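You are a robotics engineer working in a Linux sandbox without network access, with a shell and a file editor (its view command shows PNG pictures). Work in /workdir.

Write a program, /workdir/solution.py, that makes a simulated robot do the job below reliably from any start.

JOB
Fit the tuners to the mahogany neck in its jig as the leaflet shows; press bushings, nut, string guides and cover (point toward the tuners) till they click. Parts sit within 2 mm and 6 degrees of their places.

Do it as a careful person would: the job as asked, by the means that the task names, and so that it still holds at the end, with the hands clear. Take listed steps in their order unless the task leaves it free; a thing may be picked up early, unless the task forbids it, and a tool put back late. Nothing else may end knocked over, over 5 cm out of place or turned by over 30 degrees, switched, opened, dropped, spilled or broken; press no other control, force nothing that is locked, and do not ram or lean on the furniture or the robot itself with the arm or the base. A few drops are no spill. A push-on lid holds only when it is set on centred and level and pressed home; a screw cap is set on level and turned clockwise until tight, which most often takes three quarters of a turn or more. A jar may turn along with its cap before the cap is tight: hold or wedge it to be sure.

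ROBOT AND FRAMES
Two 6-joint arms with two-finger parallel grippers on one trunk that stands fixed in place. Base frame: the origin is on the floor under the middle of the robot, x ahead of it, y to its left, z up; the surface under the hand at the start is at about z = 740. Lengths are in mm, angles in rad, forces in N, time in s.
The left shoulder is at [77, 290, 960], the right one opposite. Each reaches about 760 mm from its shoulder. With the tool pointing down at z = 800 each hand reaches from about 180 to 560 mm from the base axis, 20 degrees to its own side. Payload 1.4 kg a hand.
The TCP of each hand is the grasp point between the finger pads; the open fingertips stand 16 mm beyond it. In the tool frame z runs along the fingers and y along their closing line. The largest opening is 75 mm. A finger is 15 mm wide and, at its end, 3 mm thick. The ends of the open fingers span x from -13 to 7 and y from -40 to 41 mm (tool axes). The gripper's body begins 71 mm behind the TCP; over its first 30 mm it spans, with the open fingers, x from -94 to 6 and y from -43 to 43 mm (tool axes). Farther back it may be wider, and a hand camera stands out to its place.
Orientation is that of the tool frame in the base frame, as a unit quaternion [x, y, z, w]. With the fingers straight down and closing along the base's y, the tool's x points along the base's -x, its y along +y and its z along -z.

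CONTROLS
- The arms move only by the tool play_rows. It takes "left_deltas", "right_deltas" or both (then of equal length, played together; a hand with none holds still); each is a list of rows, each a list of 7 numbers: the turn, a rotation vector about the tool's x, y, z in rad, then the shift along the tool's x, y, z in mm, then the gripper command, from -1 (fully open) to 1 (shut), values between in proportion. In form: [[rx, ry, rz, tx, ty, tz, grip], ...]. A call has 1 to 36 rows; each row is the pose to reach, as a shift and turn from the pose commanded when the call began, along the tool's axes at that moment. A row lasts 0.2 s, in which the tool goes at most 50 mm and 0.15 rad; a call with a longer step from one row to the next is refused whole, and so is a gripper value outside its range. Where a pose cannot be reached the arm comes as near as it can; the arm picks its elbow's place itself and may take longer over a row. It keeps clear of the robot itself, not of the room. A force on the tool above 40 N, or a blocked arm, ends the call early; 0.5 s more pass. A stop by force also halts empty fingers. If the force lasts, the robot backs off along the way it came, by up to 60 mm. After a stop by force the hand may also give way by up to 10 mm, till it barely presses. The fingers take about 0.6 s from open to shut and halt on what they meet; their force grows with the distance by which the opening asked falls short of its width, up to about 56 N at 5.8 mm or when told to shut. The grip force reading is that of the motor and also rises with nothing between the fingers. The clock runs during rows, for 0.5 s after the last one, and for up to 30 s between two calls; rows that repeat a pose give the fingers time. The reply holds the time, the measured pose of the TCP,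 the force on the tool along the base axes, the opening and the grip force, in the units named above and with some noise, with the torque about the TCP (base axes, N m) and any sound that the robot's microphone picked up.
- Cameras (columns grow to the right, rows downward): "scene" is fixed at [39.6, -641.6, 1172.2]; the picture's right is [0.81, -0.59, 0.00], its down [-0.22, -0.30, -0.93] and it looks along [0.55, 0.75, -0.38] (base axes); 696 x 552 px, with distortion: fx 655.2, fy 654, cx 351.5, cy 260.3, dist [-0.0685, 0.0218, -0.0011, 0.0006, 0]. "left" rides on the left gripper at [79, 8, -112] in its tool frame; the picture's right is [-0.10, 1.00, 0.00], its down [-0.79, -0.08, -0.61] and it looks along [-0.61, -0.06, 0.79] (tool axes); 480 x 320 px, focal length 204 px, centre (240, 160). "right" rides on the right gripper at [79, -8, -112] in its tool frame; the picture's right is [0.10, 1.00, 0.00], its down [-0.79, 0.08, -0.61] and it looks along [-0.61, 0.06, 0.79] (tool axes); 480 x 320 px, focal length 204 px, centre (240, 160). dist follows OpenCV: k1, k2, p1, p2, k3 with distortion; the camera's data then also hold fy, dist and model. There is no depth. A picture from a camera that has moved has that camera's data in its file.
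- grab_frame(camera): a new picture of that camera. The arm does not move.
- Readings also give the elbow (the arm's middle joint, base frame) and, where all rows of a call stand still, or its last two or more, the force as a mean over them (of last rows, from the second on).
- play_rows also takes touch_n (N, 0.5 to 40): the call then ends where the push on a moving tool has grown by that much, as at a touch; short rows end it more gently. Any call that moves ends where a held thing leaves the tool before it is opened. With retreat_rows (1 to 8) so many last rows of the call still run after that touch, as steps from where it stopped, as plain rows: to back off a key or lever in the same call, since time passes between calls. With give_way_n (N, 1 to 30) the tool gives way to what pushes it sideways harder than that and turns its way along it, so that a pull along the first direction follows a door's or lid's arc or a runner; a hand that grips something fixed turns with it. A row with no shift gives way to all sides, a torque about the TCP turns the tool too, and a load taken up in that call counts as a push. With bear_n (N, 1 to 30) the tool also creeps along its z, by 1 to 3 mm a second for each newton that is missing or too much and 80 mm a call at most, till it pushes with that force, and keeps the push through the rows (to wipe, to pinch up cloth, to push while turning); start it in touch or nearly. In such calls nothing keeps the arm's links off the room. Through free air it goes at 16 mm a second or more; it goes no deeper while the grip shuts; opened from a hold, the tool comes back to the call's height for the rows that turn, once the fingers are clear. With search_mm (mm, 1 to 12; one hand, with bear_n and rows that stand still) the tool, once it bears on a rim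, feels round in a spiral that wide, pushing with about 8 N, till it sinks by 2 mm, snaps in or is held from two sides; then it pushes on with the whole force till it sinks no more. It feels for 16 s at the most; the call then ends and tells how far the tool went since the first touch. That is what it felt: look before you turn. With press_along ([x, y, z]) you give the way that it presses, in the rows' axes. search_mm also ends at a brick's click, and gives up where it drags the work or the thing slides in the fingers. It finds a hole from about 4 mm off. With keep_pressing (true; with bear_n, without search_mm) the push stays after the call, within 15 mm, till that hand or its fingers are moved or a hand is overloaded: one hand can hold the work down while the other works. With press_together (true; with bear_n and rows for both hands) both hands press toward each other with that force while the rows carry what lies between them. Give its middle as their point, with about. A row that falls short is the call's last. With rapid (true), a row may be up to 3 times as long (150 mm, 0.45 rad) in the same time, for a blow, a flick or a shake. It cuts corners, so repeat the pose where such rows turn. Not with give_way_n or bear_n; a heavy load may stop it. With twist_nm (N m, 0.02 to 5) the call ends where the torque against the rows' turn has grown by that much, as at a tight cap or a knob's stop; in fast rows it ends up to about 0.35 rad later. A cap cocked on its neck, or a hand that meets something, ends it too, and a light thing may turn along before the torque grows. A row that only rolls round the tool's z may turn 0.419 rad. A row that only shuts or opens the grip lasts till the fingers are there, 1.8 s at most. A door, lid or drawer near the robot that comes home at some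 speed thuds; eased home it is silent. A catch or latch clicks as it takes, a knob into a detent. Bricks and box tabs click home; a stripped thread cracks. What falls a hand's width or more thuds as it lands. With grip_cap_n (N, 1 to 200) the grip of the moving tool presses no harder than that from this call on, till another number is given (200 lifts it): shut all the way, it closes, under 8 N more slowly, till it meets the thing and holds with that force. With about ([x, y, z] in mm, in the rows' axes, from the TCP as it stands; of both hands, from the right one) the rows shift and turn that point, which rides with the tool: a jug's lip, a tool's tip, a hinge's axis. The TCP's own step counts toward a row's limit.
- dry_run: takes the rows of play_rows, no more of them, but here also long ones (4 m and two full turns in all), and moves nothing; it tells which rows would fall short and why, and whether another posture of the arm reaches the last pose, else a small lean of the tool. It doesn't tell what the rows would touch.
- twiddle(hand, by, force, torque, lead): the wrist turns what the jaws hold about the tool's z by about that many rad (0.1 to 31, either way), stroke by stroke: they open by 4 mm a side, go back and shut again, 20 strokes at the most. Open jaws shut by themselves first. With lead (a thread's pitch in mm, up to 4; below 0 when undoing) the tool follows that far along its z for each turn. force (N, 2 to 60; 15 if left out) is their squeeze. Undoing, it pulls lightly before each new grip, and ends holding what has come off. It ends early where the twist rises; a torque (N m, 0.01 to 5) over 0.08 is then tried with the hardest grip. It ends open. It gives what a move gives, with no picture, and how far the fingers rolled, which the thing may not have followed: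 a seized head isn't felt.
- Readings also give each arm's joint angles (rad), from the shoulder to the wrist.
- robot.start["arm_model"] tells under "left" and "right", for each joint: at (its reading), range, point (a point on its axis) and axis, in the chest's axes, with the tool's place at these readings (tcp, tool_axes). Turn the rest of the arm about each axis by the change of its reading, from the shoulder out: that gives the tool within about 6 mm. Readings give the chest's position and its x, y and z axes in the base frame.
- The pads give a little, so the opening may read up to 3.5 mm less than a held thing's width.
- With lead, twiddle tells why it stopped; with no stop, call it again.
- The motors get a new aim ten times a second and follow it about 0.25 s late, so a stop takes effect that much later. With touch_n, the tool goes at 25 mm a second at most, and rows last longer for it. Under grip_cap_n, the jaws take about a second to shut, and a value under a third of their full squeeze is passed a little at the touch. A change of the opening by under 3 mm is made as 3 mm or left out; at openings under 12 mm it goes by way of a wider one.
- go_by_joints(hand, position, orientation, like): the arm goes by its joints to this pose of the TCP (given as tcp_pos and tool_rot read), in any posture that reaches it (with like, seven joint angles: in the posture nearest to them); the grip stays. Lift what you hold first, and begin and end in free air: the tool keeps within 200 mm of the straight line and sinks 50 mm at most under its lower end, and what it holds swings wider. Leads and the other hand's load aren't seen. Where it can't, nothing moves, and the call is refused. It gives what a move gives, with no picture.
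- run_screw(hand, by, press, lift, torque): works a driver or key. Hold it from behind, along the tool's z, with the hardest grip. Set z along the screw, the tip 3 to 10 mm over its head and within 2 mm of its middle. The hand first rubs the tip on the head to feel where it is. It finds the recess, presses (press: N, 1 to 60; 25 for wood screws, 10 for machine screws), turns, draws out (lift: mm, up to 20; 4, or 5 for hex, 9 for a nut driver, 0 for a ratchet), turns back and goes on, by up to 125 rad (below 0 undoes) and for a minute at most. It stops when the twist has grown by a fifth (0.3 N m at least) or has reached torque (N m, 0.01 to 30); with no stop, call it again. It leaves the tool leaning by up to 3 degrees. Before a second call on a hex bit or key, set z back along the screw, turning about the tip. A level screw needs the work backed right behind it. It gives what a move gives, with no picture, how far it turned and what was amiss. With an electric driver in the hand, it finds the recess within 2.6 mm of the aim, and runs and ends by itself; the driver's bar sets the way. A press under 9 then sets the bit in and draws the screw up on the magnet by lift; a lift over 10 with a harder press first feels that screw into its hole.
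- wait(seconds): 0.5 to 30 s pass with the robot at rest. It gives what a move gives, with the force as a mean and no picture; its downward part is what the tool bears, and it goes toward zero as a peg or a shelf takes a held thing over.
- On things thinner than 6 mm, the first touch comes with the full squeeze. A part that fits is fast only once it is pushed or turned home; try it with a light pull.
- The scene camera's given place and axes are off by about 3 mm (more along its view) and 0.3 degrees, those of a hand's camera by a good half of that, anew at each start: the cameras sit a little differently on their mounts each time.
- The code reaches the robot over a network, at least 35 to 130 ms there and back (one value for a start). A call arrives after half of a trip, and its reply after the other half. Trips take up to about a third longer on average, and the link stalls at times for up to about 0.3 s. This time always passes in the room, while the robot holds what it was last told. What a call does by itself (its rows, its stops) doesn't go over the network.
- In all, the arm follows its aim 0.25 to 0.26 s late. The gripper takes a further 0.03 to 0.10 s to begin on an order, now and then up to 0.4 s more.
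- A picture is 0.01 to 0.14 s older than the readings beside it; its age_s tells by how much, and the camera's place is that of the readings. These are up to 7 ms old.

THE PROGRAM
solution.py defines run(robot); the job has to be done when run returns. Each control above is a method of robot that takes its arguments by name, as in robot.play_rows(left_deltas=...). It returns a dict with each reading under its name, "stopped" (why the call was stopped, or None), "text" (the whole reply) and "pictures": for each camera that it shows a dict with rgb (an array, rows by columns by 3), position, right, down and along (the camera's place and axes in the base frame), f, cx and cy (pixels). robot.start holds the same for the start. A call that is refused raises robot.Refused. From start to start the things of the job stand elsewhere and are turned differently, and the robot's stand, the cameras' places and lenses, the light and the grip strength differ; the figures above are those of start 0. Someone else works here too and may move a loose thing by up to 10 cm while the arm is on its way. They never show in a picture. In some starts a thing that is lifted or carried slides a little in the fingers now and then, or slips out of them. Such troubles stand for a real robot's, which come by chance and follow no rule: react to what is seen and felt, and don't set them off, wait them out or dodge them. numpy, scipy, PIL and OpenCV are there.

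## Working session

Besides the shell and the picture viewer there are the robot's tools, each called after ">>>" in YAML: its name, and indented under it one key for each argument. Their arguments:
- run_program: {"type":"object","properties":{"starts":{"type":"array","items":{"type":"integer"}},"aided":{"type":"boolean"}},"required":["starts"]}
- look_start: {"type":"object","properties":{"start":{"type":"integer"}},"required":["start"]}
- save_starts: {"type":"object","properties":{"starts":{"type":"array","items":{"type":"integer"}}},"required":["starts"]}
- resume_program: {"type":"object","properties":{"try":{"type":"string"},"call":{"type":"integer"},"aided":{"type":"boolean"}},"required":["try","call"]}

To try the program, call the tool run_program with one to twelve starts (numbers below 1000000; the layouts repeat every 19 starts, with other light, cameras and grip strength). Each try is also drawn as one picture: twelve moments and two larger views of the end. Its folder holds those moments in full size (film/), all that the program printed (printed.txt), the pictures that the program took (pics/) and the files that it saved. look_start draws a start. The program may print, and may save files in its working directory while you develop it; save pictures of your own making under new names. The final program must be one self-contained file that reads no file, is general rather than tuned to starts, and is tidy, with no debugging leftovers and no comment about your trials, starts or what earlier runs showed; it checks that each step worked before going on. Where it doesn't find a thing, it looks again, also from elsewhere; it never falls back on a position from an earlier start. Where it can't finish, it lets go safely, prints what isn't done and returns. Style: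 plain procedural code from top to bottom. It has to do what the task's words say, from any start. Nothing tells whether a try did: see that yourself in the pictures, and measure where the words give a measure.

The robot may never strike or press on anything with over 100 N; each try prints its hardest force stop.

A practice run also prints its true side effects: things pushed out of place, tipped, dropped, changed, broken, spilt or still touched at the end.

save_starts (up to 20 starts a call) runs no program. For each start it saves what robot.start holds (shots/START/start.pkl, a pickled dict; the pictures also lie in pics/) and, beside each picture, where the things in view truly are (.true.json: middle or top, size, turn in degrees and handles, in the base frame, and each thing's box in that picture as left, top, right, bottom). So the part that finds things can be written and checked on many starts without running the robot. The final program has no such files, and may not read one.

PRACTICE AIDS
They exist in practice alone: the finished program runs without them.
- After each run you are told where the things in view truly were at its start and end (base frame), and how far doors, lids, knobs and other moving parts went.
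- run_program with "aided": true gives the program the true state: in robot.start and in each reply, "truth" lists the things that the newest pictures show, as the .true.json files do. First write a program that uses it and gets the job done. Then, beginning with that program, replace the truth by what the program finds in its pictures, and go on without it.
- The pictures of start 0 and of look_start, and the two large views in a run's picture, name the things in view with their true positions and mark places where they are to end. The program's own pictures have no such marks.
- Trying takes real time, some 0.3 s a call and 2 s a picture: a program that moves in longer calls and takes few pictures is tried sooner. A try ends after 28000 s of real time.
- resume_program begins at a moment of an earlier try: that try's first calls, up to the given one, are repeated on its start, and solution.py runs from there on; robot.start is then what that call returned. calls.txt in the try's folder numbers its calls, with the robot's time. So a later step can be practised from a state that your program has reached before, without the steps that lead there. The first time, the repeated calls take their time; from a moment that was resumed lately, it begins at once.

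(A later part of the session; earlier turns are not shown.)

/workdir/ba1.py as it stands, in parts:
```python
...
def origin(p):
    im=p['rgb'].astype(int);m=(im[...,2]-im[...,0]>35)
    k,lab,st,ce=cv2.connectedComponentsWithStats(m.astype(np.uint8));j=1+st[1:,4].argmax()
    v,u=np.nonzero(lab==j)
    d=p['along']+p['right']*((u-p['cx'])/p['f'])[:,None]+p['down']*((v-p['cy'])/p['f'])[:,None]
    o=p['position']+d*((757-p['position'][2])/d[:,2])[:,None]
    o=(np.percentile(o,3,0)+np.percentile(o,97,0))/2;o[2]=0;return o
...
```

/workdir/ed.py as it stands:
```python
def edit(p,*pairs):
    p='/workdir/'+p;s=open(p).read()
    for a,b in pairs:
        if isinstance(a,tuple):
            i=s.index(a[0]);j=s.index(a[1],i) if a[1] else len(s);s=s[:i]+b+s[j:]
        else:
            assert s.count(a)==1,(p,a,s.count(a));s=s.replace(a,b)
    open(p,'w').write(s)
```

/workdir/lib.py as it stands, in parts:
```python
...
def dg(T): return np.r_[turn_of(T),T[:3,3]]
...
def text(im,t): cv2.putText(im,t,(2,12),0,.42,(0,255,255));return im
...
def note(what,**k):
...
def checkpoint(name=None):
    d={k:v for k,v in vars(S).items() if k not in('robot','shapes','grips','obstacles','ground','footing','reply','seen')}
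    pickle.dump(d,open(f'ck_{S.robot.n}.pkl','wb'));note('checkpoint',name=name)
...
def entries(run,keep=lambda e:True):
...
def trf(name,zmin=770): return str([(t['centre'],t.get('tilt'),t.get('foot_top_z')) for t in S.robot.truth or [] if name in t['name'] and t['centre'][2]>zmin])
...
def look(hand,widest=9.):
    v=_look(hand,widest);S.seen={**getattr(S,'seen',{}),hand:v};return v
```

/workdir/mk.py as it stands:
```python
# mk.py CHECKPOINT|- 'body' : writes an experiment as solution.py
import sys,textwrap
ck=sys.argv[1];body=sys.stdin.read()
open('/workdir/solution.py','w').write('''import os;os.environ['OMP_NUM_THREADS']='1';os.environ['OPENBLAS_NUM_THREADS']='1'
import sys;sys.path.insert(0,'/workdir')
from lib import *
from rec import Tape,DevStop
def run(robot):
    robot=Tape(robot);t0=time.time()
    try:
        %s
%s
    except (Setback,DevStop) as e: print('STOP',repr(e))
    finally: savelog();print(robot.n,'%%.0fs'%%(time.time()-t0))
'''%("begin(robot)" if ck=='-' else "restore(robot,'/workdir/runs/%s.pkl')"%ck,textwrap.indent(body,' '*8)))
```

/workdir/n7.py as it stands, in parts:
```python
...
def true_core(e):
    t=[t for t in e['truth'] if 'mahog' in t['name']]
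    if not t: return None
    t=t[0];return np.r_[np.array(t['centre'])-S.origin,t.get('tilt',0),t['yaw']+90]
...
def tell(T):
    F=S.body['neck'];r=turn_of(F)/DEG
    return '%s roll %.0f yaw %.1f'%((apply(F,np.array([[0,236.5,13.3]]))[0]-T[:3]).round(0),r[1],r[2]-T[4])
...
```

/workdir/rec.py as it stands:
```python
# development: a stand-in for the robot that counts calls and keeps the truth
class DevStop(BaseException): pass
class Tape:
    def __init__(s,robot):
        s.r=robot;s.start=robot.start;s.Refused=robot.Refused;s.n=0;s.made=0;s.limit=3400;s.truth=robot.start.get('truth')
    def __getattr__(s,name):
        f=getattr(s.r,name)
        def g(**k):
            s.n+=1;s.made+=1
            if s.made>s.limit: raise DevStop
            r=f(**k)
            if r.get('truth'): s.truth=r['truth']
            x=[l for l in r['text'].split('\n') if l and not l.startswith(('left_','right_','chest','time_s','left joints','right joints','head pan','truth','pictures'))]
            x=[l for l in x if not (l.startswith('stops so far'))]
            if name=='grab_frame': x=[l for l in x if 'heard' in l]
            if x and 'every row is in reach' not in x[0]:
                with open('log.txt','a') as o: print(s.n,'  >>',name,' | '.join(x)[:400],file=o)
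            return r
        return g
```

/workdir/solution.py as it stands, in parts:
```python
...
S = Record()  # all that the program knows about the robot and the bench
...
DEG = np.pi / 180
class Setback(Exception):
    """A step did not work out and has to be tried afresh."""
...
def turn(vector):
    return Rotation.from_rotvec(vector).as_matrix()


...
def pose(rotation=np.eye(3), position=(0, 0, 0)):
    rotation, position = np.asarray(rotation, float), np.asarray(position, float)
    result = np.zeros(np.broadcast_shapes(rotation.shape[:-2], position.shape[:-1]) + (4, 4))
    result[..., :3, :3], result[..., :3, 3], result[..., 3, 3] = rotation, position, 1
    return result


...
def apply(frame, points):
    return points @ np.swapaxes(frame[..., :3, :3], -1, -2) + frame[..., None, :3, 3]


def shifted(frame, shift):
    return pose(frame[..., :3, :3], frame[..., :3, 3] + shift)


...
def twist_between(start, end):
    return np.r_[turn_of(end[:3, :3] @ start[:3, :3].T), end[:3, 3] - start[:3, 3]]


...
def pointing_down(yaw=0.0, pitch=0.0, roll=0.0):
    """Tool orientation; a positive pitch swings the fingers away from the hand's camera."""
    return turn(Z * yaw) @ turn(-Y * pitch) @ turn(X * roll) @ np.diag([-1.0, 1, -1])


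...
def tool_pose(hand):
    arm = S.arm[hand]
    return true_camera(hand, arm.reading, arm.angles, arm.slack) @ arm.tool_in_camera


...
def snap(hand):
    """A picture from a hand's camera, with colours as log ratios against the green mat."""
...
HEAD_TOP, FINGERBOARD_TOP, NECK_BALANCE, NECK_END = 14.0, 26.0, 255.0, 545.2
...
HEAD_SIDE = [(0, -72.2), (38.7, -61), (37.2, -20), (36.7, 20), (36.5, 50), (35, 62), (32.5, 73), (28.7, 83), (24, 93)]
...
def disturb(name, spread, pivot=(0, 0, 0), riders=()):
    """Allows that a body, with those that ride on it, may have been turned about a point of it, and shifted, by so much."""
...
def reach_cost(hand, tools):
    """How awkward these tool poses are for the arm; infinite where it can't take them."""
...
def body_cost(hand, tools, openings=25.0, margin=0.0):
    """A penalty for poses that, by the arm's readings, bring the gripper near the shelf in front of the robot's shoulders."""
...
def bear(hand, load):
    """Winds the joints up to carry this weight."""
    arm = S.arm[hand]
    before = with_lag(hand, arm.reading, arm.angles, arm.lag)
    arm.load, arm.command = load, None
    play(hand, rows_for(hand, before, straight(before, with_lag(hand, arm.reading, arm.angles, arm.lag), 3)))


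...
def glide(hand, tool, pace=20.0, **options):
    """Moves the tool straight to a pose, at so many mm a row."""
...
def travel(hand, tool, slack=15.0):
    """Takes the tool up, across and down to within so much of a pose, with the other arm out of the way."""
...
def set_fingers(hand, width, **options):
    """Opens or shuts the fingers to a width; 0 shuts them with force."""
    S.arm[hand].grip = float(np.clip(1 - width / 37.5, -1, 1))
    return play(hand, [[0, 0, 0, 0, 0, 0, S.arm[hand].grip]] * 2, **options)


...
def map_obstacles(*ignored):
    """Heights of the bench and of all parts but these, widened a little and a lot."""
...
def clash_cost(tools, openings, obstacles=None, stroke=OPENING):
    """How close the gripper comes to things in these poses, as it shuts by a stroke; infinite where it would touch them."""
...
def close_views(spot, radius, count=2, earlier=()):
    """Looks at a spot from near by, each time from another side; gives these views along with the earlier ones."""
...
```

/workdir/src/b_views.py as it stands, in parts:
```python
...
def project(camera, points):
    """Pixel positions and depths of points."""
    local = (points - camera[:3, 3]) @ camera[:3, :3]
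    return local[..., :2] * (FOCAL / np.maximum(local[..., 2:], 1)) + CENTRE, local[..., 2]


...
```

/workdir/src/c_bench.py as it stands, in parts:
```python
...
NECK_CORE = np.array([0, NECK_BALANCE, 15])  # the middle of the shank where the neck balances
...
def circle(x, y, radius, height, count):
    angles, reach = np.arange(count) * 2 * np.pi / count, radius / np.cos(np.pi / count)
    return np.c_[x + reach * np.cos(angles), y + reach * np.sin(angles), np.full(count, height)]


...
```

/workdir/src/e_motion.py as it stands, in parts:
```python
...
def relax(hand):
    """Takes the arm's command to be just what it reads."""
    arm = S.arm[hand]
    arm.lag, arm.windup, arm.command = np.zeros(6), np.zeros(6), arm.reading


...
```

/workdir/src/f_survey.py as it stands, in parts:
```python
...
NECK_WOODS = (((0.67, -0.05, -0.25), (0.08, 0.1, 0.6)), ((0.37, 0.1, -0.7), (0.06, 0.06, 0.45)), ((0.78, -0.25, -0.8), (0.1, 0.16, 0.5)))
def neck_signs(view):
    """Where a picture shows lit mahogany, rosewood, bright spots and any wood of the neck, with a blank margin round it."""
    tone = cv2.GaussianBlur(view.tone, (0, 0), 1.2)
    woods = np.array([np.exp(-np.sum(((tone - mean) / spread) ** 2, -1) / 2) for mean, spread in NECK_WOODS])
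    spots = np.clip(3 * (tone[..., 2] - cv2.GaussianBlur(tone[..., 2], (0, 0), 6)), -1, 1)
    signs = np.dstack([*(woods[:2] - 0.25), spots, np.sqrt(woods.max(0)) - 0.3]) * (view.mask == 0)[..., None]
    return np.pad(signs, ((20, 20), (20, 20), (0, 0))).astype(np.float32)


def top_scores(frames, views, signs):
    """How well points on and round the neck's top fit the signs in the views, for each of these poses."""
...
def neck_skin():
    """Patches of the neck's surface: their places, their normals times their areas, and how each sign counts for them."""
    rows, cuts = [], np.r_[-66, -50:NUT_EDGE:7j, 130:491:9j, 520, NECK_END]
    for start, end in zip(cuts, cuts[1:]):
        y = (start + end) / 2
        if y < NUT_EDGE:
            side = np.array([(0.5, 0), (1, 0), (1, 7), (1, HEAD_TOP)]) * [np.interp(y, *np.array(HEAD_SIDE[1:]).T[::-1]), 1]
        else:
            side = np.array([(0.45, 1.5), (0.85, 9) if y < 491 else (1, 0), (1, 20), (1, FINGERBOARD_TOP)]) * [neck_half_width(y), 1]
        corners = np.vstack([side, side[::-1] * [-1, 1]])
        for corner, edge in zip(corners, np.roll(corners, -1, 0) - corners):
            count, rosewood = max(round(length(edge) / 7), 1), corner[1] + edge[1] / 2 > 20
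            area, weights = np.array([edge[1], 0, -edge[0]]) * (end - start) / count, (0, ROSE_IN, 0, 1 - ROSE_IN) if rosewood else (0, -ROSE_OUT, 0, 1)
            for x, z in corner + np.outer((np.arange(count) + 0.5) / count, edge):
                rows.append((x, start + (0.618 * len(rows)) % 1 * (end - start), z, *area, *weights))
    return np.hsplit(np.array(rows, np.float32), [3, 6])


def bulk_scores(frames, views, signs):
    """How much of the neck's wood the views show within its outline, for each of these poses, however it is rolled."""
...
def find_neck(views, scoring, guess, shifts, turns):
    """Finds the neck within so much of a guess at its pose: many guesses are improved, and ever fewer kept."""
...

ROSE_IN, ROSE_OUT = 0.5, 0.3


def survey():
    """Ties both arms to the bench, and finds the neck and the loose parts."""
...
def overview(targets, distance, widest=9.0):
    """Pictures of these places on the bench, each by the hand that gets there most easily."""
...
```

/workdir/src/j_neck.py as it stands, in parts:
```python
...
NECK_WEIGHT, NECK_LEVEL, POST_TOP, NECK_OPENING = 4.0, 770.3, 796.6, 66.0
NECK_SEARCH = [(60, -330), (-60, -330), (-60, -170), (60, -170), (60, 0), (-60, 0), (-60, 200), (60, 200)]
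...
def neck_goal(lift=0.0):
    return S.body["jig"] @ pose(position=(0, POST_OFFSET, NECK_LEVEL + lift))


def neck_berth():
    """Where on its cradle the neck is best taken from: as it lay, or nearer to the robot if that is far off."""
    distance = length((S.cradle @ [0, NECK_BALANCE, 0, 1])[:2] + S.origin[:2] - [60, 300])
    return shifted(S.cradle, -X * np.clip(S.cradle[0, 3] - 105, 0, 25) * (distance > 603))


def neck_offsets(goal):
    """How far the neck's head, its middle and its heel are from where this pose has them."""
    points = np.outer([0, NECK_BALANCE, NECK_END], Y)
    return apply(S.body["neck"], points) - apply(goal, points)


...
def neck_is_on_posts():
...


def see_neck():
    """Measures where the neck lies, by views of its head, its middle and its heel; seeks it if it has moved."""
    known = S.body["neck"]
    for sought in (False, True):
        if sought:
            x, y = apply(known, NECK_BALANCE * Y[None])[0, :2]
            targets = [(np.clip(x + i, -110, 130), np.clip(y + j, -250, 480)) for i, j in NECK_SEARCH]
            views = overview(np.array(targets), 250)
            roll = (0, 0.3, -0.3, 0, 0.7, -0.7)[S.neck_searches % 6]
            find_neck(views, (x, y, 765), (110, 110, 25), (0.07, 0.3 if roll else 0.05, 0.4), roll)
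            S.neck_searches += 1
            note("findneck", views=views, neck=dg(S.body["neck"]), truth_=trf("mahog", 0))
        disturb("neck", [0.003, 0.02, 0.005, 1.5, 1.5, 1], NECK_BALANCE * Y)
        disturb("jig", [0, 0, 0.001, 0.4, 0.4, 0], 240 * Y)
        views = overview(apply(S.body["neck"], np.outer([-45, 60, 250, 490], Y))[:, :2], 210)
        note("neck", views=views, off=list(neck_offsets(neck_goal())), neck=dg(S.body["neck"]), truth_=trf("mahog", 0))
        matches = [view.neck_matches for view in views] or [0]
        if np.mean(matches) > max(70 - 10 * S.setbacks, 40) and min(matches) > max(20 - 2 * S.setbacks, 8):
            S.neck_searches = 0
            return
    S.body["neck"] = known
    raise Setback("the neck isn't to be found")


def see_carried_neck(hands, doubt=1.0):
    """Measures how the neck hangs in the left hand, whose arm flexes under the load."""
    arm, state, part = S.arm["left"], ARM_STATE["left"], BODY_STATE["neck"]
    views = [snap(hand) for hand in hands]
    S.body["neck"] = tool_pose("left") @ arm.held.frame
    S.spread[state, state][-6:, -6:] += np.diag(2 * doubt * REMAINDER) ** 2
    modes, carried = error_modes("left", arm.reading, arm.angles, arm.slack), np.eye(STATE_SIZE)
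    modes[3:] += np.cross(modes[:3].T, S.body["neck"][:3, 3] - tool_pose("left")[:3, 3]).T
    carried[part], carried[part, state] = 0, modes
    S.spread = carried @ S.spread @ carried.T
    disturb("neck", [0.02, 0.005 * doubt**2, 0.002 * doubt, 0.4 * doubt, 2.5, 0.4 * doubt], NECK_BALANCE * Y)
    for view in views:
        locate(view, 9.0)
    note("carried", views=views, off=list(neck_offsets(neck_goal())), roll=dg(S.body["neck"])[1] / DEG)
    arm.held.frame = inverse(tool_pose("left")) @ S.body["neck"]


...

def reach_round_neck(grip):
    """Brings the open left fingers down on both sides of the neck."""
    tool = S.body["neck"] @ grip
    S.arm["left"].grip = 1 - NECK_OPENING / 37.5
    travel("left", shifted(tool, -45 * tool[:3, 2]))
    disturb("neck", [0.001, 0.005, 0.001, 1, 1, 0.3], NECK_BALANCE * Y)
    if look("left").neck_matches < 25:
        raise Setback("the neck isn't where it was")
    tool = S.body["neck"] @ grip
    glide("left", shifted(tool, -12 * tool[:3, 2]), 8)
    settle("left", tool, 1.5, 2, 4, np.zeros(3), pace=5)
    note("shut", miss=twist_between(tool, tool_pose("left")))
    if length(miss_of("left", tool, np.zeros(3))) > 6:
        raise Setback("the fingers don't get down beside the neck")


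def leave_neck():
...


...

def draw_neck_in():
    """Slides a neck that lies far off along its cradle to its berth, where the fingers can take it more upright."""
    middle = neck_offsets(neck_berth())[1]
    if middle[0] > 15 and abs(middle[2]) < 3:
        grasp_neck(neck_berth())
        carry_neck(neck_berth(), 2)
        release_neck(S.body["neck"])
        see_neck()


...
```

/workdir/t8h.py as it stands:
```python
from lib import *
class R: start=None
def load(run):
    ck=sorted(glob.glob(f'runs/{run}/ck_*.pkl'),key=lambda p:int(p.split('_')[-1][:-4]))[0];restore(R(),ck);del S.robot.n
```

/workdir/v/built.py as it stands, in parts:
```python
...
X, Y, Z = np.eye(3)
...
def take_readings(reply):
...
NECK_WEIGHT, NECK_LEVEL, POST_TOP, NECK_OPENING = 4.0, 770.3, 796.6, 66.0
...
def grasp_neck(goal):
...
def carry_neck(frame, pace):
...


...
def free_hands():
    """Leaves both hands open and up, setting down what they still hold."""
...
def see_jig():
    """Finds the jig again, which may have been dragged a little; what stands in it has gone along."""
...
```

```bash
cd /workdir && python - <<'E'
from ed import edit
edit('src/f_survey.py',('''ROSE_IN, ROSE_OUT = 0.5, 0.3


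''',''),('(0, ROSE_IN, 0, 1 - ROSE_IN) if rosewood else (0, -ROSE_OUT, 0, 1)','(0, 0.5, 0, 0.5) if rosewood else (0, -0.3, 0, 1)'))
s=open('src/j_neck.py').read()
a=s.index('def see_neck():');b=s.index('def see_carried_neck')
s=s[:a]+'''def neck_is_tipped():
    return S.body["neck"][2, 2] < np.cos(20 * DEG)


def doubt_neck():
    """Keeps the neck's landmarks out of use until it has been found anew."""
    disturb("neck", [0.1, 0.5, 0.1, 50, 50, 50], NECK_CORE)


def seek_neck():
    """Looks for a neck that has moved: by turns for its top, as if it lay flat, and from several sides for its bulk."""
    x, y = apply(S.body["neck"], NECK_CORE[None])[0, :2]
    doubt_neck()
    views = overview(np.clip(np.add((x, y), NECK_SEARCH), (-110, -250), (130, 480)), 250)
    flat, S.neck_searches = pose(position=(x, y - NECK_BALANCE, 765)), S.neck_searches + 1
    if S.neck_searches % 3 == 1:
        find_neck(views, top_scores, flat, (110, 110, 25), (0.07, 0.05, 0.4))
    elif find_neck(views, bulk_scores, flat, (110, 110, 25), (0.07, 1.5, 0.4)) > 0.2:
        doubt_neck()
        map_obstacles()
        for spot in apply(S.body["neck"], np.outer([0, NECK_BALANCE, 490], Y)):
            views += close_views(spot + 25 * Z, 60)
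        find_neck(views, bulk_scores, S.body["neck"], (25, 40, 25), (0.03, 0.4, 0.04))
        note("bulk", views=views, neck=dg(S.body["neck"]), truth_=trf("mahog", 0))
        if neck_is_tipped():
            return "tipped"
        find_neck(views, top_scores, S.body["neck"], (8, 25, 8), (0.02, 0.2, 0.02))
    note("findneck", views=views, neck=dg(S.body["neck"]), truth_=trf("mahog", 0))


def see_neck():
    """Measures where the neck lies, by views of its head, its middle and its heel; seeks it if it has moved."""
    known = S.body["neck"]
    for sought in (False, True):
        if sought and seek_neck() == "tipped":
            S.neck_searches = 0
            return
        disturb("neck", [0.003, 0.02, 0.005, 1.5, 1.5, 1], NECK_BALANCE * Y)
        disturb("jig", [0, 0, 0.001, 0.4, 0.4, 0], 240 * Y)
        views = overview(apply(S.body["neck"], np.outer([-45, 60, 250, 490], Y))[:, :2], 210)
        note("neck", views=views, off=list(neck_offsets(neck_goal())), neck=dg(S.body["neck"]), truth_=trf("mahog", 0))
        matches = [view.neck_matches for view in views] or [0]
        if np.mean(matches) > max(70 - 10 * S.setbacks, 40) and min(matches) > max(20 - 2 * S.setbacks, 8):
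            S.neck_searches = 0
            return
    S.body["neck"] = known
    raise Setback("the neck isn't to be found")


'''+s[b:]
s=s.replace('''def reach_round_neck(grip):''','''def reach_round_neck(grip, opening=NECK_OPENING):''').replace('''S.arm["left"].grip = 1 - NECK_OPENING / 37.5
    travel("left", shifted(tool, -45 * tool[:3, 2]))''','''S.arm["left"].grip = 1 - opening / 37.5
    travel("left", shifted(tool, -45 * tool[:3, 2]))''').replace('''if look("left").neck_matches < 25:''','''if look("left").neck_matches < 25 and not neck_is_tipped():''')
s=s.replace('''def draw_neck_in():''','''def slanted_grip(yaw, pitch, lean, shortfall):
    """The left tool's pose round the neck's core, leaning across the neck by this angle."""
    return pose(turn(-Y * lean) @ pointing_down(yaw, pitch), NECK_CORE) @ pose(position=-shortfall * Z)


def neck_landing(grip):
    """The tool's pose in which a neck held in this grip rests on its cradle, flat or on one edge, and how awkward that is."""
    rolls = np.arange(-30, 46, 5) * DEG
    edges = np.outer(np.sign(rolls) * HEAD_SIDE[1][0], X)
    tools = neck_berth() @ pose(turn(np.outer(rolls, Y)), edges) @ pose(position=-edges) @ grip
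    costs = (rolls / 0.2) ** 2 + np.minimum(clash_cost(tools, NECK_OPENING), 25)
    costs += reach_cost("left", tools) + 0.3 * reach_cost("left", shifted(tools, 30 * Z)) + body_cost("left", tools, NECK_OPENING)
    return tools[costs.argmin()], costs.min()


def right_neck():
    """Takes a tipped neck by its edges, or else by its fingerboard and its back, and lets it down on its cradle."""
    arm = S.arm["left"]
    choices = np.array([(yaw * DEG, pitch * DEG, lean * DEG, shortfall) for yaw in (-90, 90) for pitch in (-10, 5, 20)
                        for lean in (*range(-20, 21, 5), *range(60, 101, 5)) for shortfall in (1, 5, 9, 13)])
    leans, shortfalls = choices[:, 2:].T
    openings = np.interp(leans, [0.5, np.pi / 2], [NECK_OPENING, 46])
    tools = S.body["neck"] @ np.array([slanted_grip(*choice) for choice in choices])
    S.neck_known = False
    map_obstacles()
    S.neck_known = True
    costs = 10 * np.minimum(leans**2, 0.5 + (leans - np.pi / 2) ** 2) + 0.03 * shortfalls**2 + np.minimum(clash_cost(tools, openings, stroke=20), 25)
    costs += sum(0.3 * (reach_cost("left", each) + body_cost("left", each, openings)) for each in (tools, shifted(tools, 45 * Z)))
    costs += [0.3 * neck_landing(slanted_grip(yaw, pitch, lean if lean < 1 else np.pi / 2, shortfall))[1] for yaw, pitch, lean, shortfall in choices]
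    if costs.min() == np.inf:
        raise Setback("the tipped neck is out of reach")
    yaw, pitch, lean, shortfall = choices[costs.argmin()]
    note("slantgrip", choice=choices[costs.argmin()] / [DEG, DEG, DEG, 1], cost=costs.min(), truth_=trf("mahog", 0))
    doubt_neck()
    reach_round_neck(slanted_grip(yaw, pitch, lean, shortfall), openings[costs.argmin()])
    set_fingers("left", 0)
    note("slantshut", view=snap("left"), width=arm.width, truth_=trf("mahog", 0))
    landing, cost = neck_landing(slanted_grip(yaw, pitch, np.pi / 2 if arm.width < 33 else min(lean, 0.5), shortfall))
    if arm.width < 15 or cost == np.inf:
        raise Setback("the fingers haven't got the tipped neck")
    bear("left", NECK_WEIGHT)
    for tool in (shifted(tool_pose("left"), 45 * Z), shifted(landing, 30 * Z), landing):
        stopped = glide("left", tool, 5)["stopped"]
        note("slantcarry", view=snap("left"), width=arm.width, miss=twist_between(tool, tool_pose("left")), truth_=trf("mahog", 0))
        if stopped or arm.width < 15:
            raise Setback("the tipped neck doesn't get to its cradle")
    bear("left", 0.0)
    leave_neck()
    S.body["neck"] = neck_berth()


def draw_neck_in():''')
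s=s.replace('''    see_neck()
    if S.setbacks and not neck_is_on_posts():''','''    see_neck()
    if neck_is_tipped():
        right_neck()
        see_neck()
    if S.setbacks and not neck_is_on_posts():''')
open('src/j_neck.py','w').write(s)
E
cat runs/094_start209/solution.py | sed -n 8,40p; grep -n "" runs/092_start209/calls.txt | sed -n 455,466p; ls runs/092_start209/ck_*; grep -n "def checkpoint" -A14 lib.py; grep -n "def restore" -A16 lib.py
```

```text
        restore(robot,'/workdir/runs/092_start209/ck_425.pkl')
        q=open('/workdir/queue.txt').read().split();x=float(q[0]);open('/workdir/queue.txt','w').write(' '.join(q[1:]))
        see_neck();grasp_neck(neck_goal())
        middle, goal = (apply(each, NECK_BALANCE * Y[None])[0] for each in (S.body["neck"], neck_goal()))
        carry_neck(shifted(S.body["neck"], max(POST_TOP + 4 - middle[2], 8) * Z), 6)
        carry_neck(shifted(neck_goal(), np.r_[0.85 * (middle - goal)[:2], POST_TOP + 20 - goal[2]]), 8)
        carry_neck(shifted(neck_goal(), np.r_[x,-x/10,POST_TOP + 19 - goal[2]]), 10)
        S.arm['left'].held=None;set_fingers('left',66);S.arm['left'].load=0;relax('left')
        checkpoint('dropped')
        S.setbacks=1;free_hands();see_jig()
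        X0, Y0 = apply(S.body['neck'], NECK_BALANCE * Y[None])[0, :2]
        views = overview(np.array([(np.clip(X0 + i, -110, 130), np.clip(Y0 + j, -250, 480)) for i, j in NECK_SEARCH]), 250)
        note('findneck',views=views,neck=dg(S.body['neck']),truth_=trf('mahog',0))
        print(x,trf('mahog',0))

    except (Setback,DevStop) as e: print('STOP',repr(e))
    finally: savelog();print(robot.n,'%.0fs'%(time.time()-t0))
455:455 528.4 s play_rows
456:456 528.5 s grab_frame
457:457 530.3 s play_rows
458:458 530.4 s grab_frame
459:459 531.8 s play_rows
460:460 531.9 s grab_frame
461:461 534.5 s play_rows
462:462 535.7 s play_rows
463:463 535.8 s dry_run
464:464 540.4 s play_rows
465:465 540.5 s grab_frame
466:466 540.6 s dry_run
runs/092_start209/ck_126.pkl
runs/092_start209/ck_175.pkl
runs/092_start209/ck_247.pkl
runs/092_start209/ck_296.pkl
runs/092_start209/ck_346.pkl
runs/092_start209/ck_416.pkl
runs/092_start209/ck_425.pkl
runs/092_start209/ck_83.pkl
91:def checkpoint(name=None):
92-    d={k:v for k,v in vars(S).items() if k not in('robot','shapes','grips','obstacles','ground','footing','reply','seen')}
93-    pickle.dump(d,open(f'ck_{S.robot.n}.pkl','wb'));note('checkpoint',name=name)
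94-def restore(robot,path):
95-    S.missed_at=None;S.searches=0;S.neck_searches=0;S.clicks=0;S.neck_known=True;S.setbacks=0;S.done=1
96-    vars(S).update(pickle.load(open(path,'rb')));S.robot=robot;robot.n=int(path.split('_')[-1][:-4]);S.shapes=part_shapes();S.grips=part_grips();S.reply=robot.start
97-    if len(S.state)==86:
98-        S.state=np.r_[S.state,np.zeros(6)];P=np.eye(92)*1e-10;P[:86,:86]=S.spread;S.spread=P;S.body['jig']=np.eye(4);S.marks[S.marks[:,16]<0,16]=3
99-    for a in S.arm.values(): a.load=getattr(a,'load',0.);a.gaps=getattr(a,'gaps',np.zeros((6,8)));a.windup=getattr(a,'windup',np.zeros(6));a.refused=getattr(a,'refused',[]);a.command=getattr(a,'command',None)
100-    for p in S.parts: p.failed=getattr(p,'failed',[]);p.tries=getattr(p,'tries',0);p.lodged=getattr(p,'lodged',False);p.inspected=getattr(p,'inspected',False);p.edges=getattr(p,'edges',1.)
101-    S.parts=[p for k,p in enumerate(S.parts) if not any(q.kind==p.kind and length(q.frame[:3,3]-p.frame[:3,3])<3 for q in S.parts[k+1:])]
102-    centre_origin();map_obstacles()
103-def savelog(): pickle.dump(dict(log=[],origin=S.origin,cradle=getattr(S,'cradle',None)),open('notes.pkl','wb'))
104-class Refused(Exception): pass
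105-def entries(run,keep=lambda e:True):
94:def restore(robot,path):
95-    S.missed_at=None;S.searches=0;S.neck_searches=0;S.clicks=0;S.neck_known=True;S.setbacks=0;S.done=1
96-    vars(S).update(pickle.load(open(path,'rb')));S.robot=robot;robot.n=int(path.split('_')[-1][:-4]);S.shapes=part_shapes();S.grips=part_grips();S.reply=robot.start
97-    if len(S.state)==86:
98-        S.state=np.r_[S.state,np.zeros(6)];P=np.eye(92)*1e-10;P[:86,:86]=S.spread;S.spread=P;S.body['jig']=np.eye(4);S.marks[S.marks[:,16]<0,16]=3
99-    for a in S.arm.values(): a.load=getattr(a,'load',0.);a.gaps=getattr(a,'gaps',np.zeros((6,8)));a.windup=getattr(a,'windup',np.zeros(6));a.refused=getattr(a,'refused',[]);a.command=getattr(a,'command',None)
100-    for p in S.parts: p.failed=getattr(p,'failed',[]);p.tries=getattr(p,'tries',0);p.lodged=getattr(p,'lodged',False);p.inspected=getattr(p,'inspected',False);p.edges=getattr(p,'edges',1.)
101-    S.parts=[p for k,p in enumerate(S.parts) if not any(q.kind==p.kind and length(q.frame[:3,3]-p.frame[:3,3])<3 for q in S.parts[k+1:])]
102-    centre_origin();map_obstacles()
103-def savelog(): pickle.dump(dict(log=[],origin=S.origin,cradle=getattr(S,'cradle',None)),open('notes.pkl','wb'))
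104-class Refused(Exception): pass
105-def entries(run,keep=lambda e:True):
106-    import os
107-    d='/workdir/runs/'+run if os.path.isdir('/workdir/runs/'+run) else glob.glob(f'/workdir/runs/{run}*')[0]
108-    f=open(d+'/notes.pkls','rb');S.shapes=getattr(S,'shapes',None) or part_shapes()
109-    while True:
110-        try: e=pickle.load(f)
```

```bash
cd /workdir && python mk.py 092_start209/ck_425 <<'E'
robot.n=462;take_readings(robot.start);S.arm['left'].grip=1.0;relax('left');relax('right')
S.body['neck']=neck_goal(45)@pose(position=(40,0,0));S.neck_searches=1
S.setbacks=2;free_hands();see_jig();see_neck();checkpoint('seen')
print('tipped',neck_is_tipped(),dg(S.body['neck']@pose(position=(0,236.5,13.3))).round(2),S.origin.round(),trf('mahog',0))
right_neck();checkpoint('righted');see_neck()
print(dg(S.body['neck']).round(2),dg(neck_berth()).round(2),trf('mahog',0))
E
```

```text
(no output)
```

>>> resume_program:
  try: "runs/092_start209"
  call: 462
  aided: true

```text
start 209: the program ran to its end; ended at 735 s after 111 calls; force stops 0; side effects: none; picture: runs/100_start209/film.png
truly, at the start (base frame, mm): mahogany neck middle [605.0, 210.0, 777.0], turned -89.0 degrees; bass side tuner middle [390.0, -178.0, 767.0], turned -9.0 degrees; bass side tuner middle [501.0, -172.0, 767.0], turned 24.0 degrees; bass side tuner middle [565.0, -140.0, 767.0], turned -104.0 degrees; treble side tuner middle [362.0, -264.0, 767.0], turned -27.0 degrees; treble side tuner middle [474.0, -252.0, 767.0], turned -153.0 degrees; treble side tuner middle [578.0, -270.0, 767.0], turned 39.0 degrees; tuner bushing middle [352.0, 190.0, 753.0], turned 86.0 degrees; tuner bushing middle [398.0, 351.0, 744.0], turned 168.0 degrees; tuner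 bushing middle [396.0, -75.0, 744.0], turned -90.0 degrees; tuner bushing middle [382.0, 43.0, 753.0], turned 158.0 degrees; tuner bushing middle [392.0, 246.0, 746.0], turned 94.0 degrees; tuner bushing middle [375.0, -12.0, 753.0], turned -56.0 degrees; bone nut middle [395.0, 410.0, 742.0], turned 178.0 degrees; truss rod cover middle [332.0, 259.0, 751.0], turned 0.0 degrees; string guide middle [317.0, 328.0, 744.0], turned 25.0 degrees
truly, at the end (base frame, mm): mahogany neck middle [494.0, 222.0, 783.0], turned -90.0 degrees; bass side tuner middle [528.0, 21.0, 777.0], turned -90.0 degrees; bass side tuner middle [528.0, -19.0, 777.0], turned -90.0 degrees; bass side tuner middle [528.0, -59.0, 777.0], turned -89.0 degrees; treble side tuner middle [457.0, -19.0, 777.0], turned 90.0 degrees; treble side tuner middle [457.0, -59.0, 777.0], turned 89.0 degrees; treble side tuner middle [457.0, 21.0, 777.0], turned 90.0 degrees; tuner bushing middle [352.0, 190.0, 753.0], turned 86.0 degrees; tuner bushing middle [398.0, 351.0, 744.0], turned 168.0 degrees; tuner bushing middle [396.0, -75.0, 744.0], turned -90.0 degrees; tuner bushing middle [382.0, 43.0, 753.0], turned 158.0 degrees; tuner bushing middle [392.0, 246.0, 746.0], turned 94.0 degrees; tuner bushing middle [375.0, -12.0, 753.0], turned -56.0 degrees; bone nut middle [395.0, 410.0, 742.0], turned 178.0 degrees; truss rod cover middle [332.0, 259.0, 751.0], turned 0.0 degrees; string guide middle [317.0, 328.0, 744.0], turned 25.0 degrees
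tipped False [  0.     0.    -0.01   1.81 239.37 783.89] [497. -16.   0.] [([494.0, 222.0, 783.0], 0, [770.0, 797.0])]
STOP Setback("the neck isn't where it was")
573 155s
```

```bash
cd /workdir && cat > exp_drop.txt <<'E'
see_neck();draw_neck_in();grasp_neck(neck_goal())
middle, goal = (apply(each, NECK_BALANCE * Y[None])[0] for each in (S.body["neck"], neck_goal()))
carry_neck(shifted(S.body["neck"], max(POST_TOP + 4 - middle[2], 8) * Z), 6)
carry_neck(shifted(neck_goal(), np.r_[0.85 * (middle - goal)[:2], POST_TOP + 20 - goal[2]]), 8)
carry_neck(shifted(neck_goal(), np.r_[x,-x/10,POST_TOP + 19 - goal[2]]), 10)
S.arm['left'].held=None;set_fingers('left',66);S.arm['left'].load=0;relax('left')
checkpoint('dropped')
E
python mk.py 094_start209/ck_464 <<'E'
take_readings(robot.start);S.neck_searches=1
S.setbacks=2;free_hands();see_jig();see_neck();checkpoint('seen')
print('tipped',neck_is_tipped(),dg(S.body['neck']@pose(position=(0,236.5,13.3))).round(2),S.origin.round(),trf('mahog',0))
if neck_is_tipped():
    right_neck();checkpoint('righted');see_neck()
    print(dg(S.body['neck']).round(2),dg(neck_berth()).round(2),trf('mahog',0))
E
```

```text
(no output)
```

>>> resume_program:
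  try: "runs/094_start209"
  call: 464
  aided: true

```text
start 209: the program ran to its end; ended at 691 s after 87 calls; force stops 0; side effects: none; picture: runs/101_start209/film.png
truly, at the start (base frame, mm): mahogany neck middle [605.0, 210.0, 777.0], turned -89.0 degrees; bass side tuner middle [390.0, -178.0, 767.0], turned -9.0 degrees; bass side tuner middle [501.0, -172.0, 767.0], turned 24.0 degrees; bass side tuner middle [565.0, -140.0, 767.0], turned -104.0 degrees; treble side tuner middle [362.0, -264.0, 767.0], turned -27.0 degrees; treble side tuner middle [474.0, -252.0, 767.0], turned -153.0 degrees; treble side tuner middle [578.0, -270.0, 767.0], turned 39.0 degrees; tuner bushing middle [352.0, 190.0, 753.0], turned 86.0 degrees; tuner bushing middle [398.0, 351.0, 744.0], turned 168.0 degrees; tuner bushing middle [396.0, -75.0, 744.0], turned -90.0 degrees; tuner bushing middle [382.0, 43.0, 753.0], turned 158.0 degrees; tuner bushing middle [392.0, 246.0, 746.0], turned 94.0 degrees; tuner bushing middle [375.0, -12.0, 753.0], turned -56.0 degrees; bone nut middle [395.0, 410.0, 742.0], turned 178.0 degrees; truss rod cover middle [332.0, 259.0, 751.0], turned 0.0 degrees; string guide middle [317.0, 328.0, 744.0], turned 25.0 degrees
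truly, at the end (base frame, mm): mahogany neck middle [574.0, 220.0, 763.0], turned -91.0 degrees; bass side tuner middle [532.0, 21.0, 775.0], turned -90.0 degrees; bass side tuner middle [532.0, -19.0, 775.0], turned -90.0 degrees; bass side tuner middle [531.0, -59.0, 775.0], turned -90.0 degrees; treble side tuner middle [457.0, -19.0, 777.0], turned 90.0 degrees; treble side tuner middle [456.0, -59.0, 777.0], turned 90.0 degrees; treble side tuner middle [457.0, 21.0, 777.0], turned 90.0 degrees; tuner bushing middle [352.0, 190.0, 753.0], turned 86.0 degrees; tuner bushing middle [398.0, 351.0, 744.0], turned 168.0 degrees; tuner bushing middle [396.0, -75.0, 744.0], turned -90.0 degrees; tuner bushing middle [382.0, 43.0, 753.0], turned 158.0 degrees; tuner bushing middle [392.0, 246.0, 746.0], turned 94.0 degrees; tuner bushing middle [375.0, -12.0, 753.0], turned -56.0 degrees; bone nut middle [395.0, 410.0, 742.0], turned 178.0 degrees; truss rod cover middle [332.0, 259.0, 751.0], turned 0.0 degrees; string guide middle [317.0, 328.0, 744.0], turned 25.0 degrees
tipped True [ -0.01   0.57   0.01  58.07 225.92 775.66] [496. -15.   0.] [([557.0, 220.0, 767.0], 28, [733.0, 801.0])]
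STOP Setback("the tipped neck doesn't get to its cradle")
551 117s
```

```bash
cd /workdir && grep -E "slant|shut|bulk" runs/101_start209/log.txt | cut -c1-260; cat > n9.py <<'E'
from t8h import *
run=sys.argv[1];load(run)
def draw(v,F):
    im=np.clip(v.rgb*(110/max(v.rgb.mean(),40)),0,255).astype('uint8')[...,::-1].copy()
    if F is not None:
        P,N,W=neck_skin();P=apply(F,P);N=N@F[:3,:3].T
        px,d=project(v.camera,P);f=np.sum(N*(v.camera[:3,3]-P),1)>0
        for p,r in zip(px[f&(d>20)],W[f&(d>20),1]): cv2.circle(im,tuple(np.clip(p,-99,999).astype(int)),1,(255,255,0) if r>0 else (0,255,255),-1)
    return text(im,str(v.matches))
ims=[];k=int(sys.argv[2]) if len(sys.argv)>2 else 0
for e in entries(run,lambda e:e['what'] in('bulk','slantshut','slantcarry')):
    if e['what']=='bulk':
        n=e['neck'];ims+=[draw(v,pose(turn(n[:3]),n[3:])) for v in e['views'][8:]]
    else: ims.append(draw(e['view'],None))
ims=ims[k:k+12]
while len(ims)%3: ims.append(ims[0]*0)
cv2.imwrite('v/a.png',np.vstack([np.hstack(ims[i:i+3]) for i in range(0,len(ims),3)]))
E
python n9.py 101_start209
```

```text
541 bulk views=m185/0,m106/0,m17/0,m212/0,m95/0,m11/0,m113/0,m351/0,m128/0,m169/0,m109/0,m81/0,m34/0,m47/0 neck=[ -0.7  32.5   0.4  53.4 -10.7 766.6] truth_=[([557.0, 220.0, 767.0], 28, [733.0, 801.0])]
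541 slantgrip choice=[90.  5. 65.  9.] cost=11.08 truth_=[([557.0, 220.0, 767.0], 28, [733.0, 801.0])]
546 shut miss=[-0.1 -0.2  0.1  0.6  0.9  0.6]
548 slantshut view=m0/0 width=24.00 truth_=[([563.0, 220.0, 769.0], 35, [731.0, 807.0])]
551 slantcarry view=m0/0 width=0.00 miss=[ -0.6  -3.5  -0.2  12.3  -2.7 -12.3] truth_=[([574.0, 220.0, 763.0], 19, [735.0, 791.0])]
```

View /workdir/v/a.png

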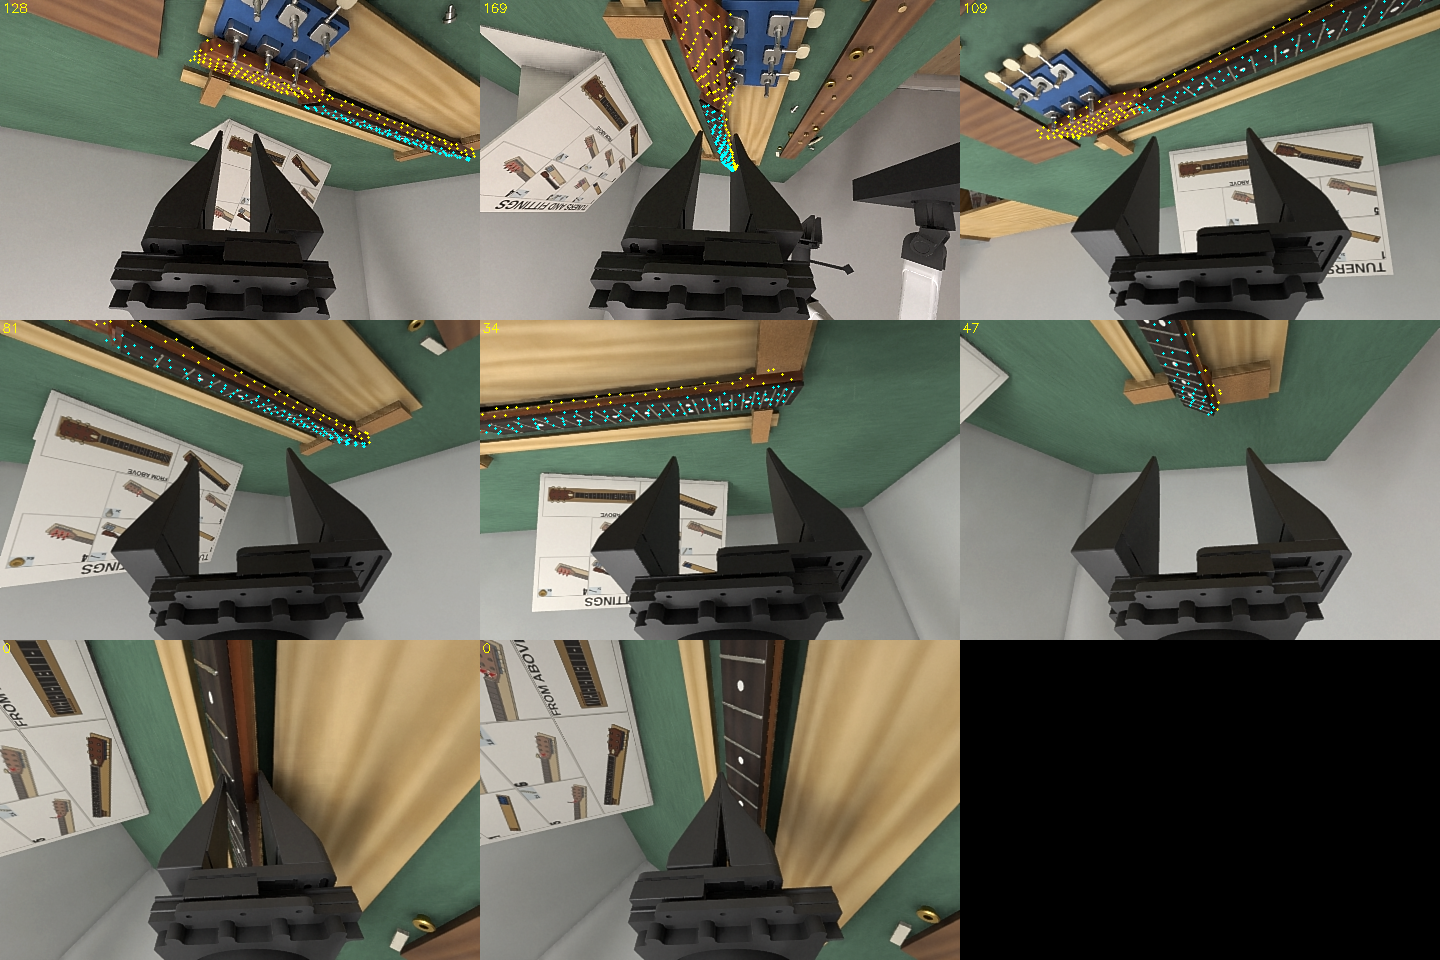

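```bash
cd /workdir && cat > n10.py <<'E'
from n7 import *
from scipy.optimize import minimize
def fr(p): 
    p=np.atleast_2d(p)
    return pose(turn(p[:,:3]*[1,0,1])@turn(p[:,:3]*Y),p[:,3:])@pose(position=-np.array([0,236.5,13.3]))
run=sys.argv[1];load(run)
e=list(entries(run,lambda e:e['what']=='bulk'))[0];V=[fat(v) for v in e['views']];T=true_core(e)
def signs(view,p,b):
    s=neck_signs(view);tone = cv2.GaussianBlur(view.tone, (0, 0), 1.0)
    woods = np.array([np.exp(-np.sum(((tone - mean) / spread) ** 2, -1) / 2) for mean, spread in NECK_WOODS])
    s[20:-20,20:-20,3]=(woods.max(0)**p-b)*(view.mask==0)
    return s
sc=np.array([.005,.05,.005,3,8,3]);p0=np.r_[0,T[3]*DEG,T[4]*DEG,T[:3]]
def opt(f):
    rng=np.random.default_rng(0);q=np.zeros(6);best=f(fr(p0))[0]
    for s in np.geomspace(2,.2,14):
        Q=q+rng.normal(size=(300,6))*s*rng.uniform(size=(300,6))**2;r=f(fr(p0+Q*sc))
        if r.max()>best: best,q=r.max(),Q[r.argmax()]
    return best,(q*sc/[DEG,DEG,DEG,1,1,1]).round(1)
for p,b in((.5,.3),(.5,.45),(1,.2),(1,.3)):
    sg=[signs(v,p,b) for v in V]
    print(p,b,opt(lambda F:bulk_scores(F,V,sg)),flush=True)
print('top',opt(lambda F:top_scores(F,V,sg)))
sg=[signs(v,.5,.3) for v in V]
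print('both',opt(lambda F:top_scores(F,V,sg)+300*bulk_scores(F,V,sg)))
ims=[np.dstack([np.clip((s[20:-20,20:-20,3]+.3)*255,0,255)]*3).astype('uint8') for s in sg[8:]]
cv2.imwrite('v/a.png',np.vstack([np.hstack(ims[i:i+3]) for i in (0,3)]))
E
python n10.py 101_start209
```

```text
0.5 0.3 (np.float32(0.71690416), array([-1.1,  4.9,  0. ,  3.7, -9.9,  2.5]))
0.5 0.45 (np.float32(0.5252075), array([-0. ,  5.3,  0.9,  5.9,  2. , -0.5]))
1 0.2 (np.float32(0.64850086), array([ 0. ,  5. ,  0.9,  5.8,  2. , -0.5]))
1 0.3 (np.float32(0.5233369), array([-0. ,  5.4,  0.9,  5.9,  2. , -0.7]))
top (np.float64(163.9925610417485), array([ -0.4, -13.8,  -0.5,   5.1,   1.4,  -1.2]))
both (np.float64(352.8280622362994), array([-0.9, -1.4,  0.3,  3.7,  0.2, -0. ]))
```

View /workdir/v/a.png

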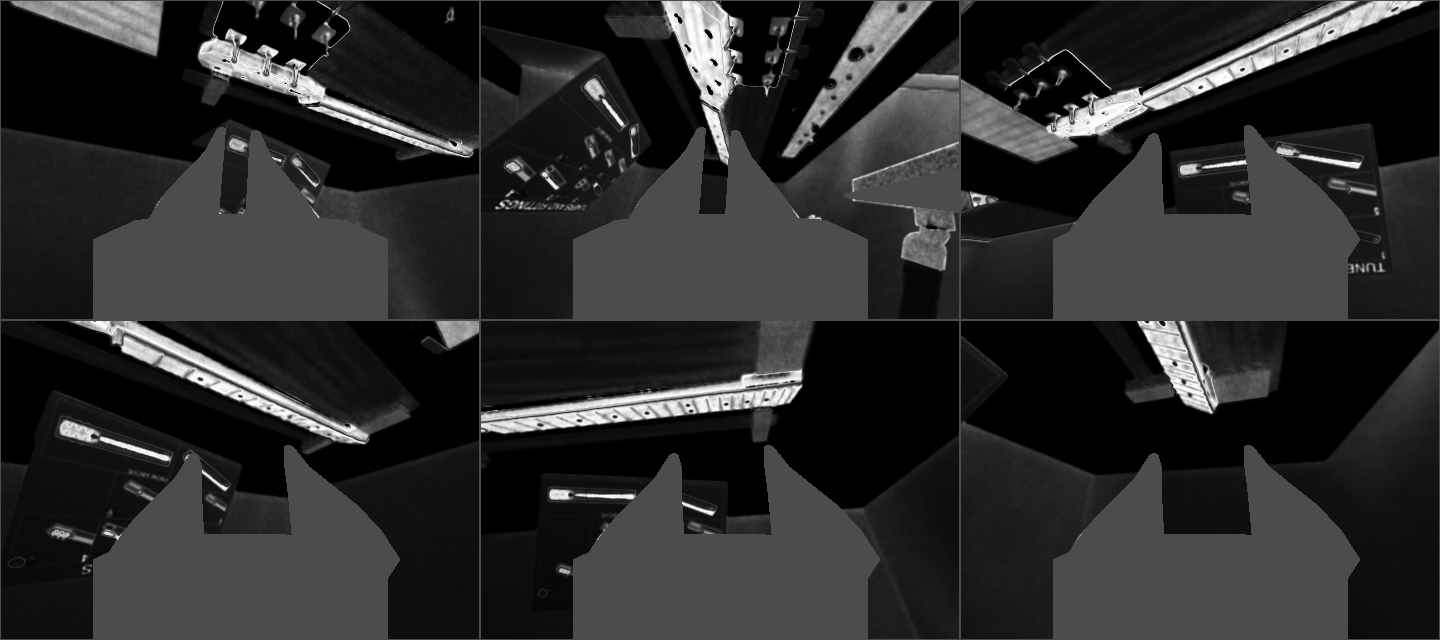

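```bash
cd /workdir && python - <<'E'
from ed import edit
edit('src/f_survey.py',('np.sqrt(woods.max(0)) - 0.3','woods.max(0) - 0.3'))
E
cat > n11.py <<'E'
from n7 import *
def bulkcases(runs):
    for run in runs:
        load(run)
        for e in entries(run,lambda e:e['what']=='bulk'):
            if true_core(e) is not None: yield run,e,[fat(v) for v in e['views']],true_core(e)
if __name__=='__main__':
  for run,e,V,T in bulkcases(sys.argv[2:]):
    for k in eval(sys.argv[1]):
        t0=time.time();S.setbacks=k
        sc=find_neck(V[:8],bulk_scores,pose(position=(T[0]+30,0,765)),(110,110,25),(0.07,1.5,0.4));a=tell(T)
        s2=find_neck(V,bulk_scores,S.body['neck'],(25,40,25),(0.03,0.4,0.04))
        print(run,'true',T.round(0),'bulk',a,'%.2f'%sc,'| 2nd',tell(T),'%.3f'%s2,'%.0fs'%(time.time()-t0),flush=True)
E
export OMP_NUM_THREADS=1 OPENBLAS_NUM_THREADS=1; (python n11.py 1,2 101_start209 > o1.txt 2>&1 &) ; python n11.py 3,4 101_start209; sleep 2; cat o1.txt
```

```text
101_start209 true [ 61. 236. 767.  28.   0.] bulk [5. 2. 0.] roll 33 yaw 0.8 0.28 | 2nd [ 6.  2. -0.] roll 33 yaw 0.7 0.498 60s
101_start209 true [ 61. 236. 767.  28.   0.] bulk [5. 2. 0.] roll 33 yaw 0.9 0.28 | 2nd [ 6.  2. -0.] roll 33 yaw 0.6 0.498 58s
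101_start209 true [ 61. 236. 767.  28.   0.] bulk [5. 2. 0.] roll 33 yaw 1.1 0.28 | 2nd [ 6.  2. -1.] roll 33 yaw 0.6 0.498 59s
101_start209 true [ 61. 236. 767.  28.   0.] bulk [5. 2. 0.] roll 33 yaw 0.9 0.28 | 2nd [ 6.  2. -0.] roll 33 yaw 0.7 0.498 58s
```

```bash
cd /workdir && export OMP_NUM_THREADS=1 OPENBLAS_NUM_THREADS=1; (python n7.py 1 077_start33 079_start0 079_start13 080_start103 080_start106 > o1.txt 2>&1 &) ; python n7.py 1 092_start209 094_start209 095_start209 097_start209 078_start3; sleep 5; cat o1.txt
```

```text
092_start209 true [ 57. 237. 773.  50.   1.] bulk [ 7. -1.  0.] roll 47 yaw 0.0 0.33 | top [ 15. -13.   2.] roll 33 yaw -0.6 33s
094_start209 true [ 61. 235. 767.  28.   0.] bulk [4. 3. 1.] roll 32 yaw 1.4 0.29 | top [5. 1. 1.] roll 18 yaw 0.7 34s
095_start209 true [ 49. 235. 781.   5.  -2.] bulk [ 1. -8.  4.] roll 12 yaw 0.5 0.55 | top [ 4.  1. -1.] roll 3 yaw -0.3 36s
097_start209 true [ 70. 232. 777.   2.   3.] bulk [ 1. -8.  5.] roll 6 yaw -0.1 0.57 | top [4. 1. 0.] roll -2 yaw -0.6 35s
078_start3 true [ 70. 237. 770.  38.   0.] bulk [-7.  2.  3.] roll 43 yaw 0.5 0.36 | top [-3. -0. -0.] roll 29 yaw 0.1 34s
077_start33 true [132. 246. 777.   0.   1.] bulk [ 14. -12.   0.] roll 4 yaw 1.4 0.30 | top [ 8. -3.  1.] roll -4 yaw 0.2 34s
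079_start0 true [145. 223. 777.   0.   3.] bulk [ 2. -4.  4.] roll 7 yaw 1.9 0.38 | top [4. 1. 1.] roll -2 yaw 0.7 34s
079_start13 true [151. 213. 777.   0.   5.] bulk [  3. -16.  -1.] roll 5 yaw -0.8 0.32 | top [-4. -3.  0.] roll -4 yaw -0.0 35s
080_start103 true [  8. 237. 784.   0.  -2.] bulk [-1. -0.  1.] roll -5 yaw 0.0 0.45 | top [-1. -0. -0.] roll -0 yaw -0.0 35s
080_start106 true [ 90. 245. 777.   0.   1.] bulk [ 23. -10.  -3.] roll 6 yaw 0.0 0.43 | top [15. -0. -0.] roll -3 yaw -0.2 34s
```

```bash
cd /workdir && sed -i 's/(0.07, 1.5, 0.4)) > 0.2:/(0.07, 1.5, 0.4)) > 0.12:/' src/j_neck.py && grep -c "> 0.12" src/j_neck.py
```

```text
1
```

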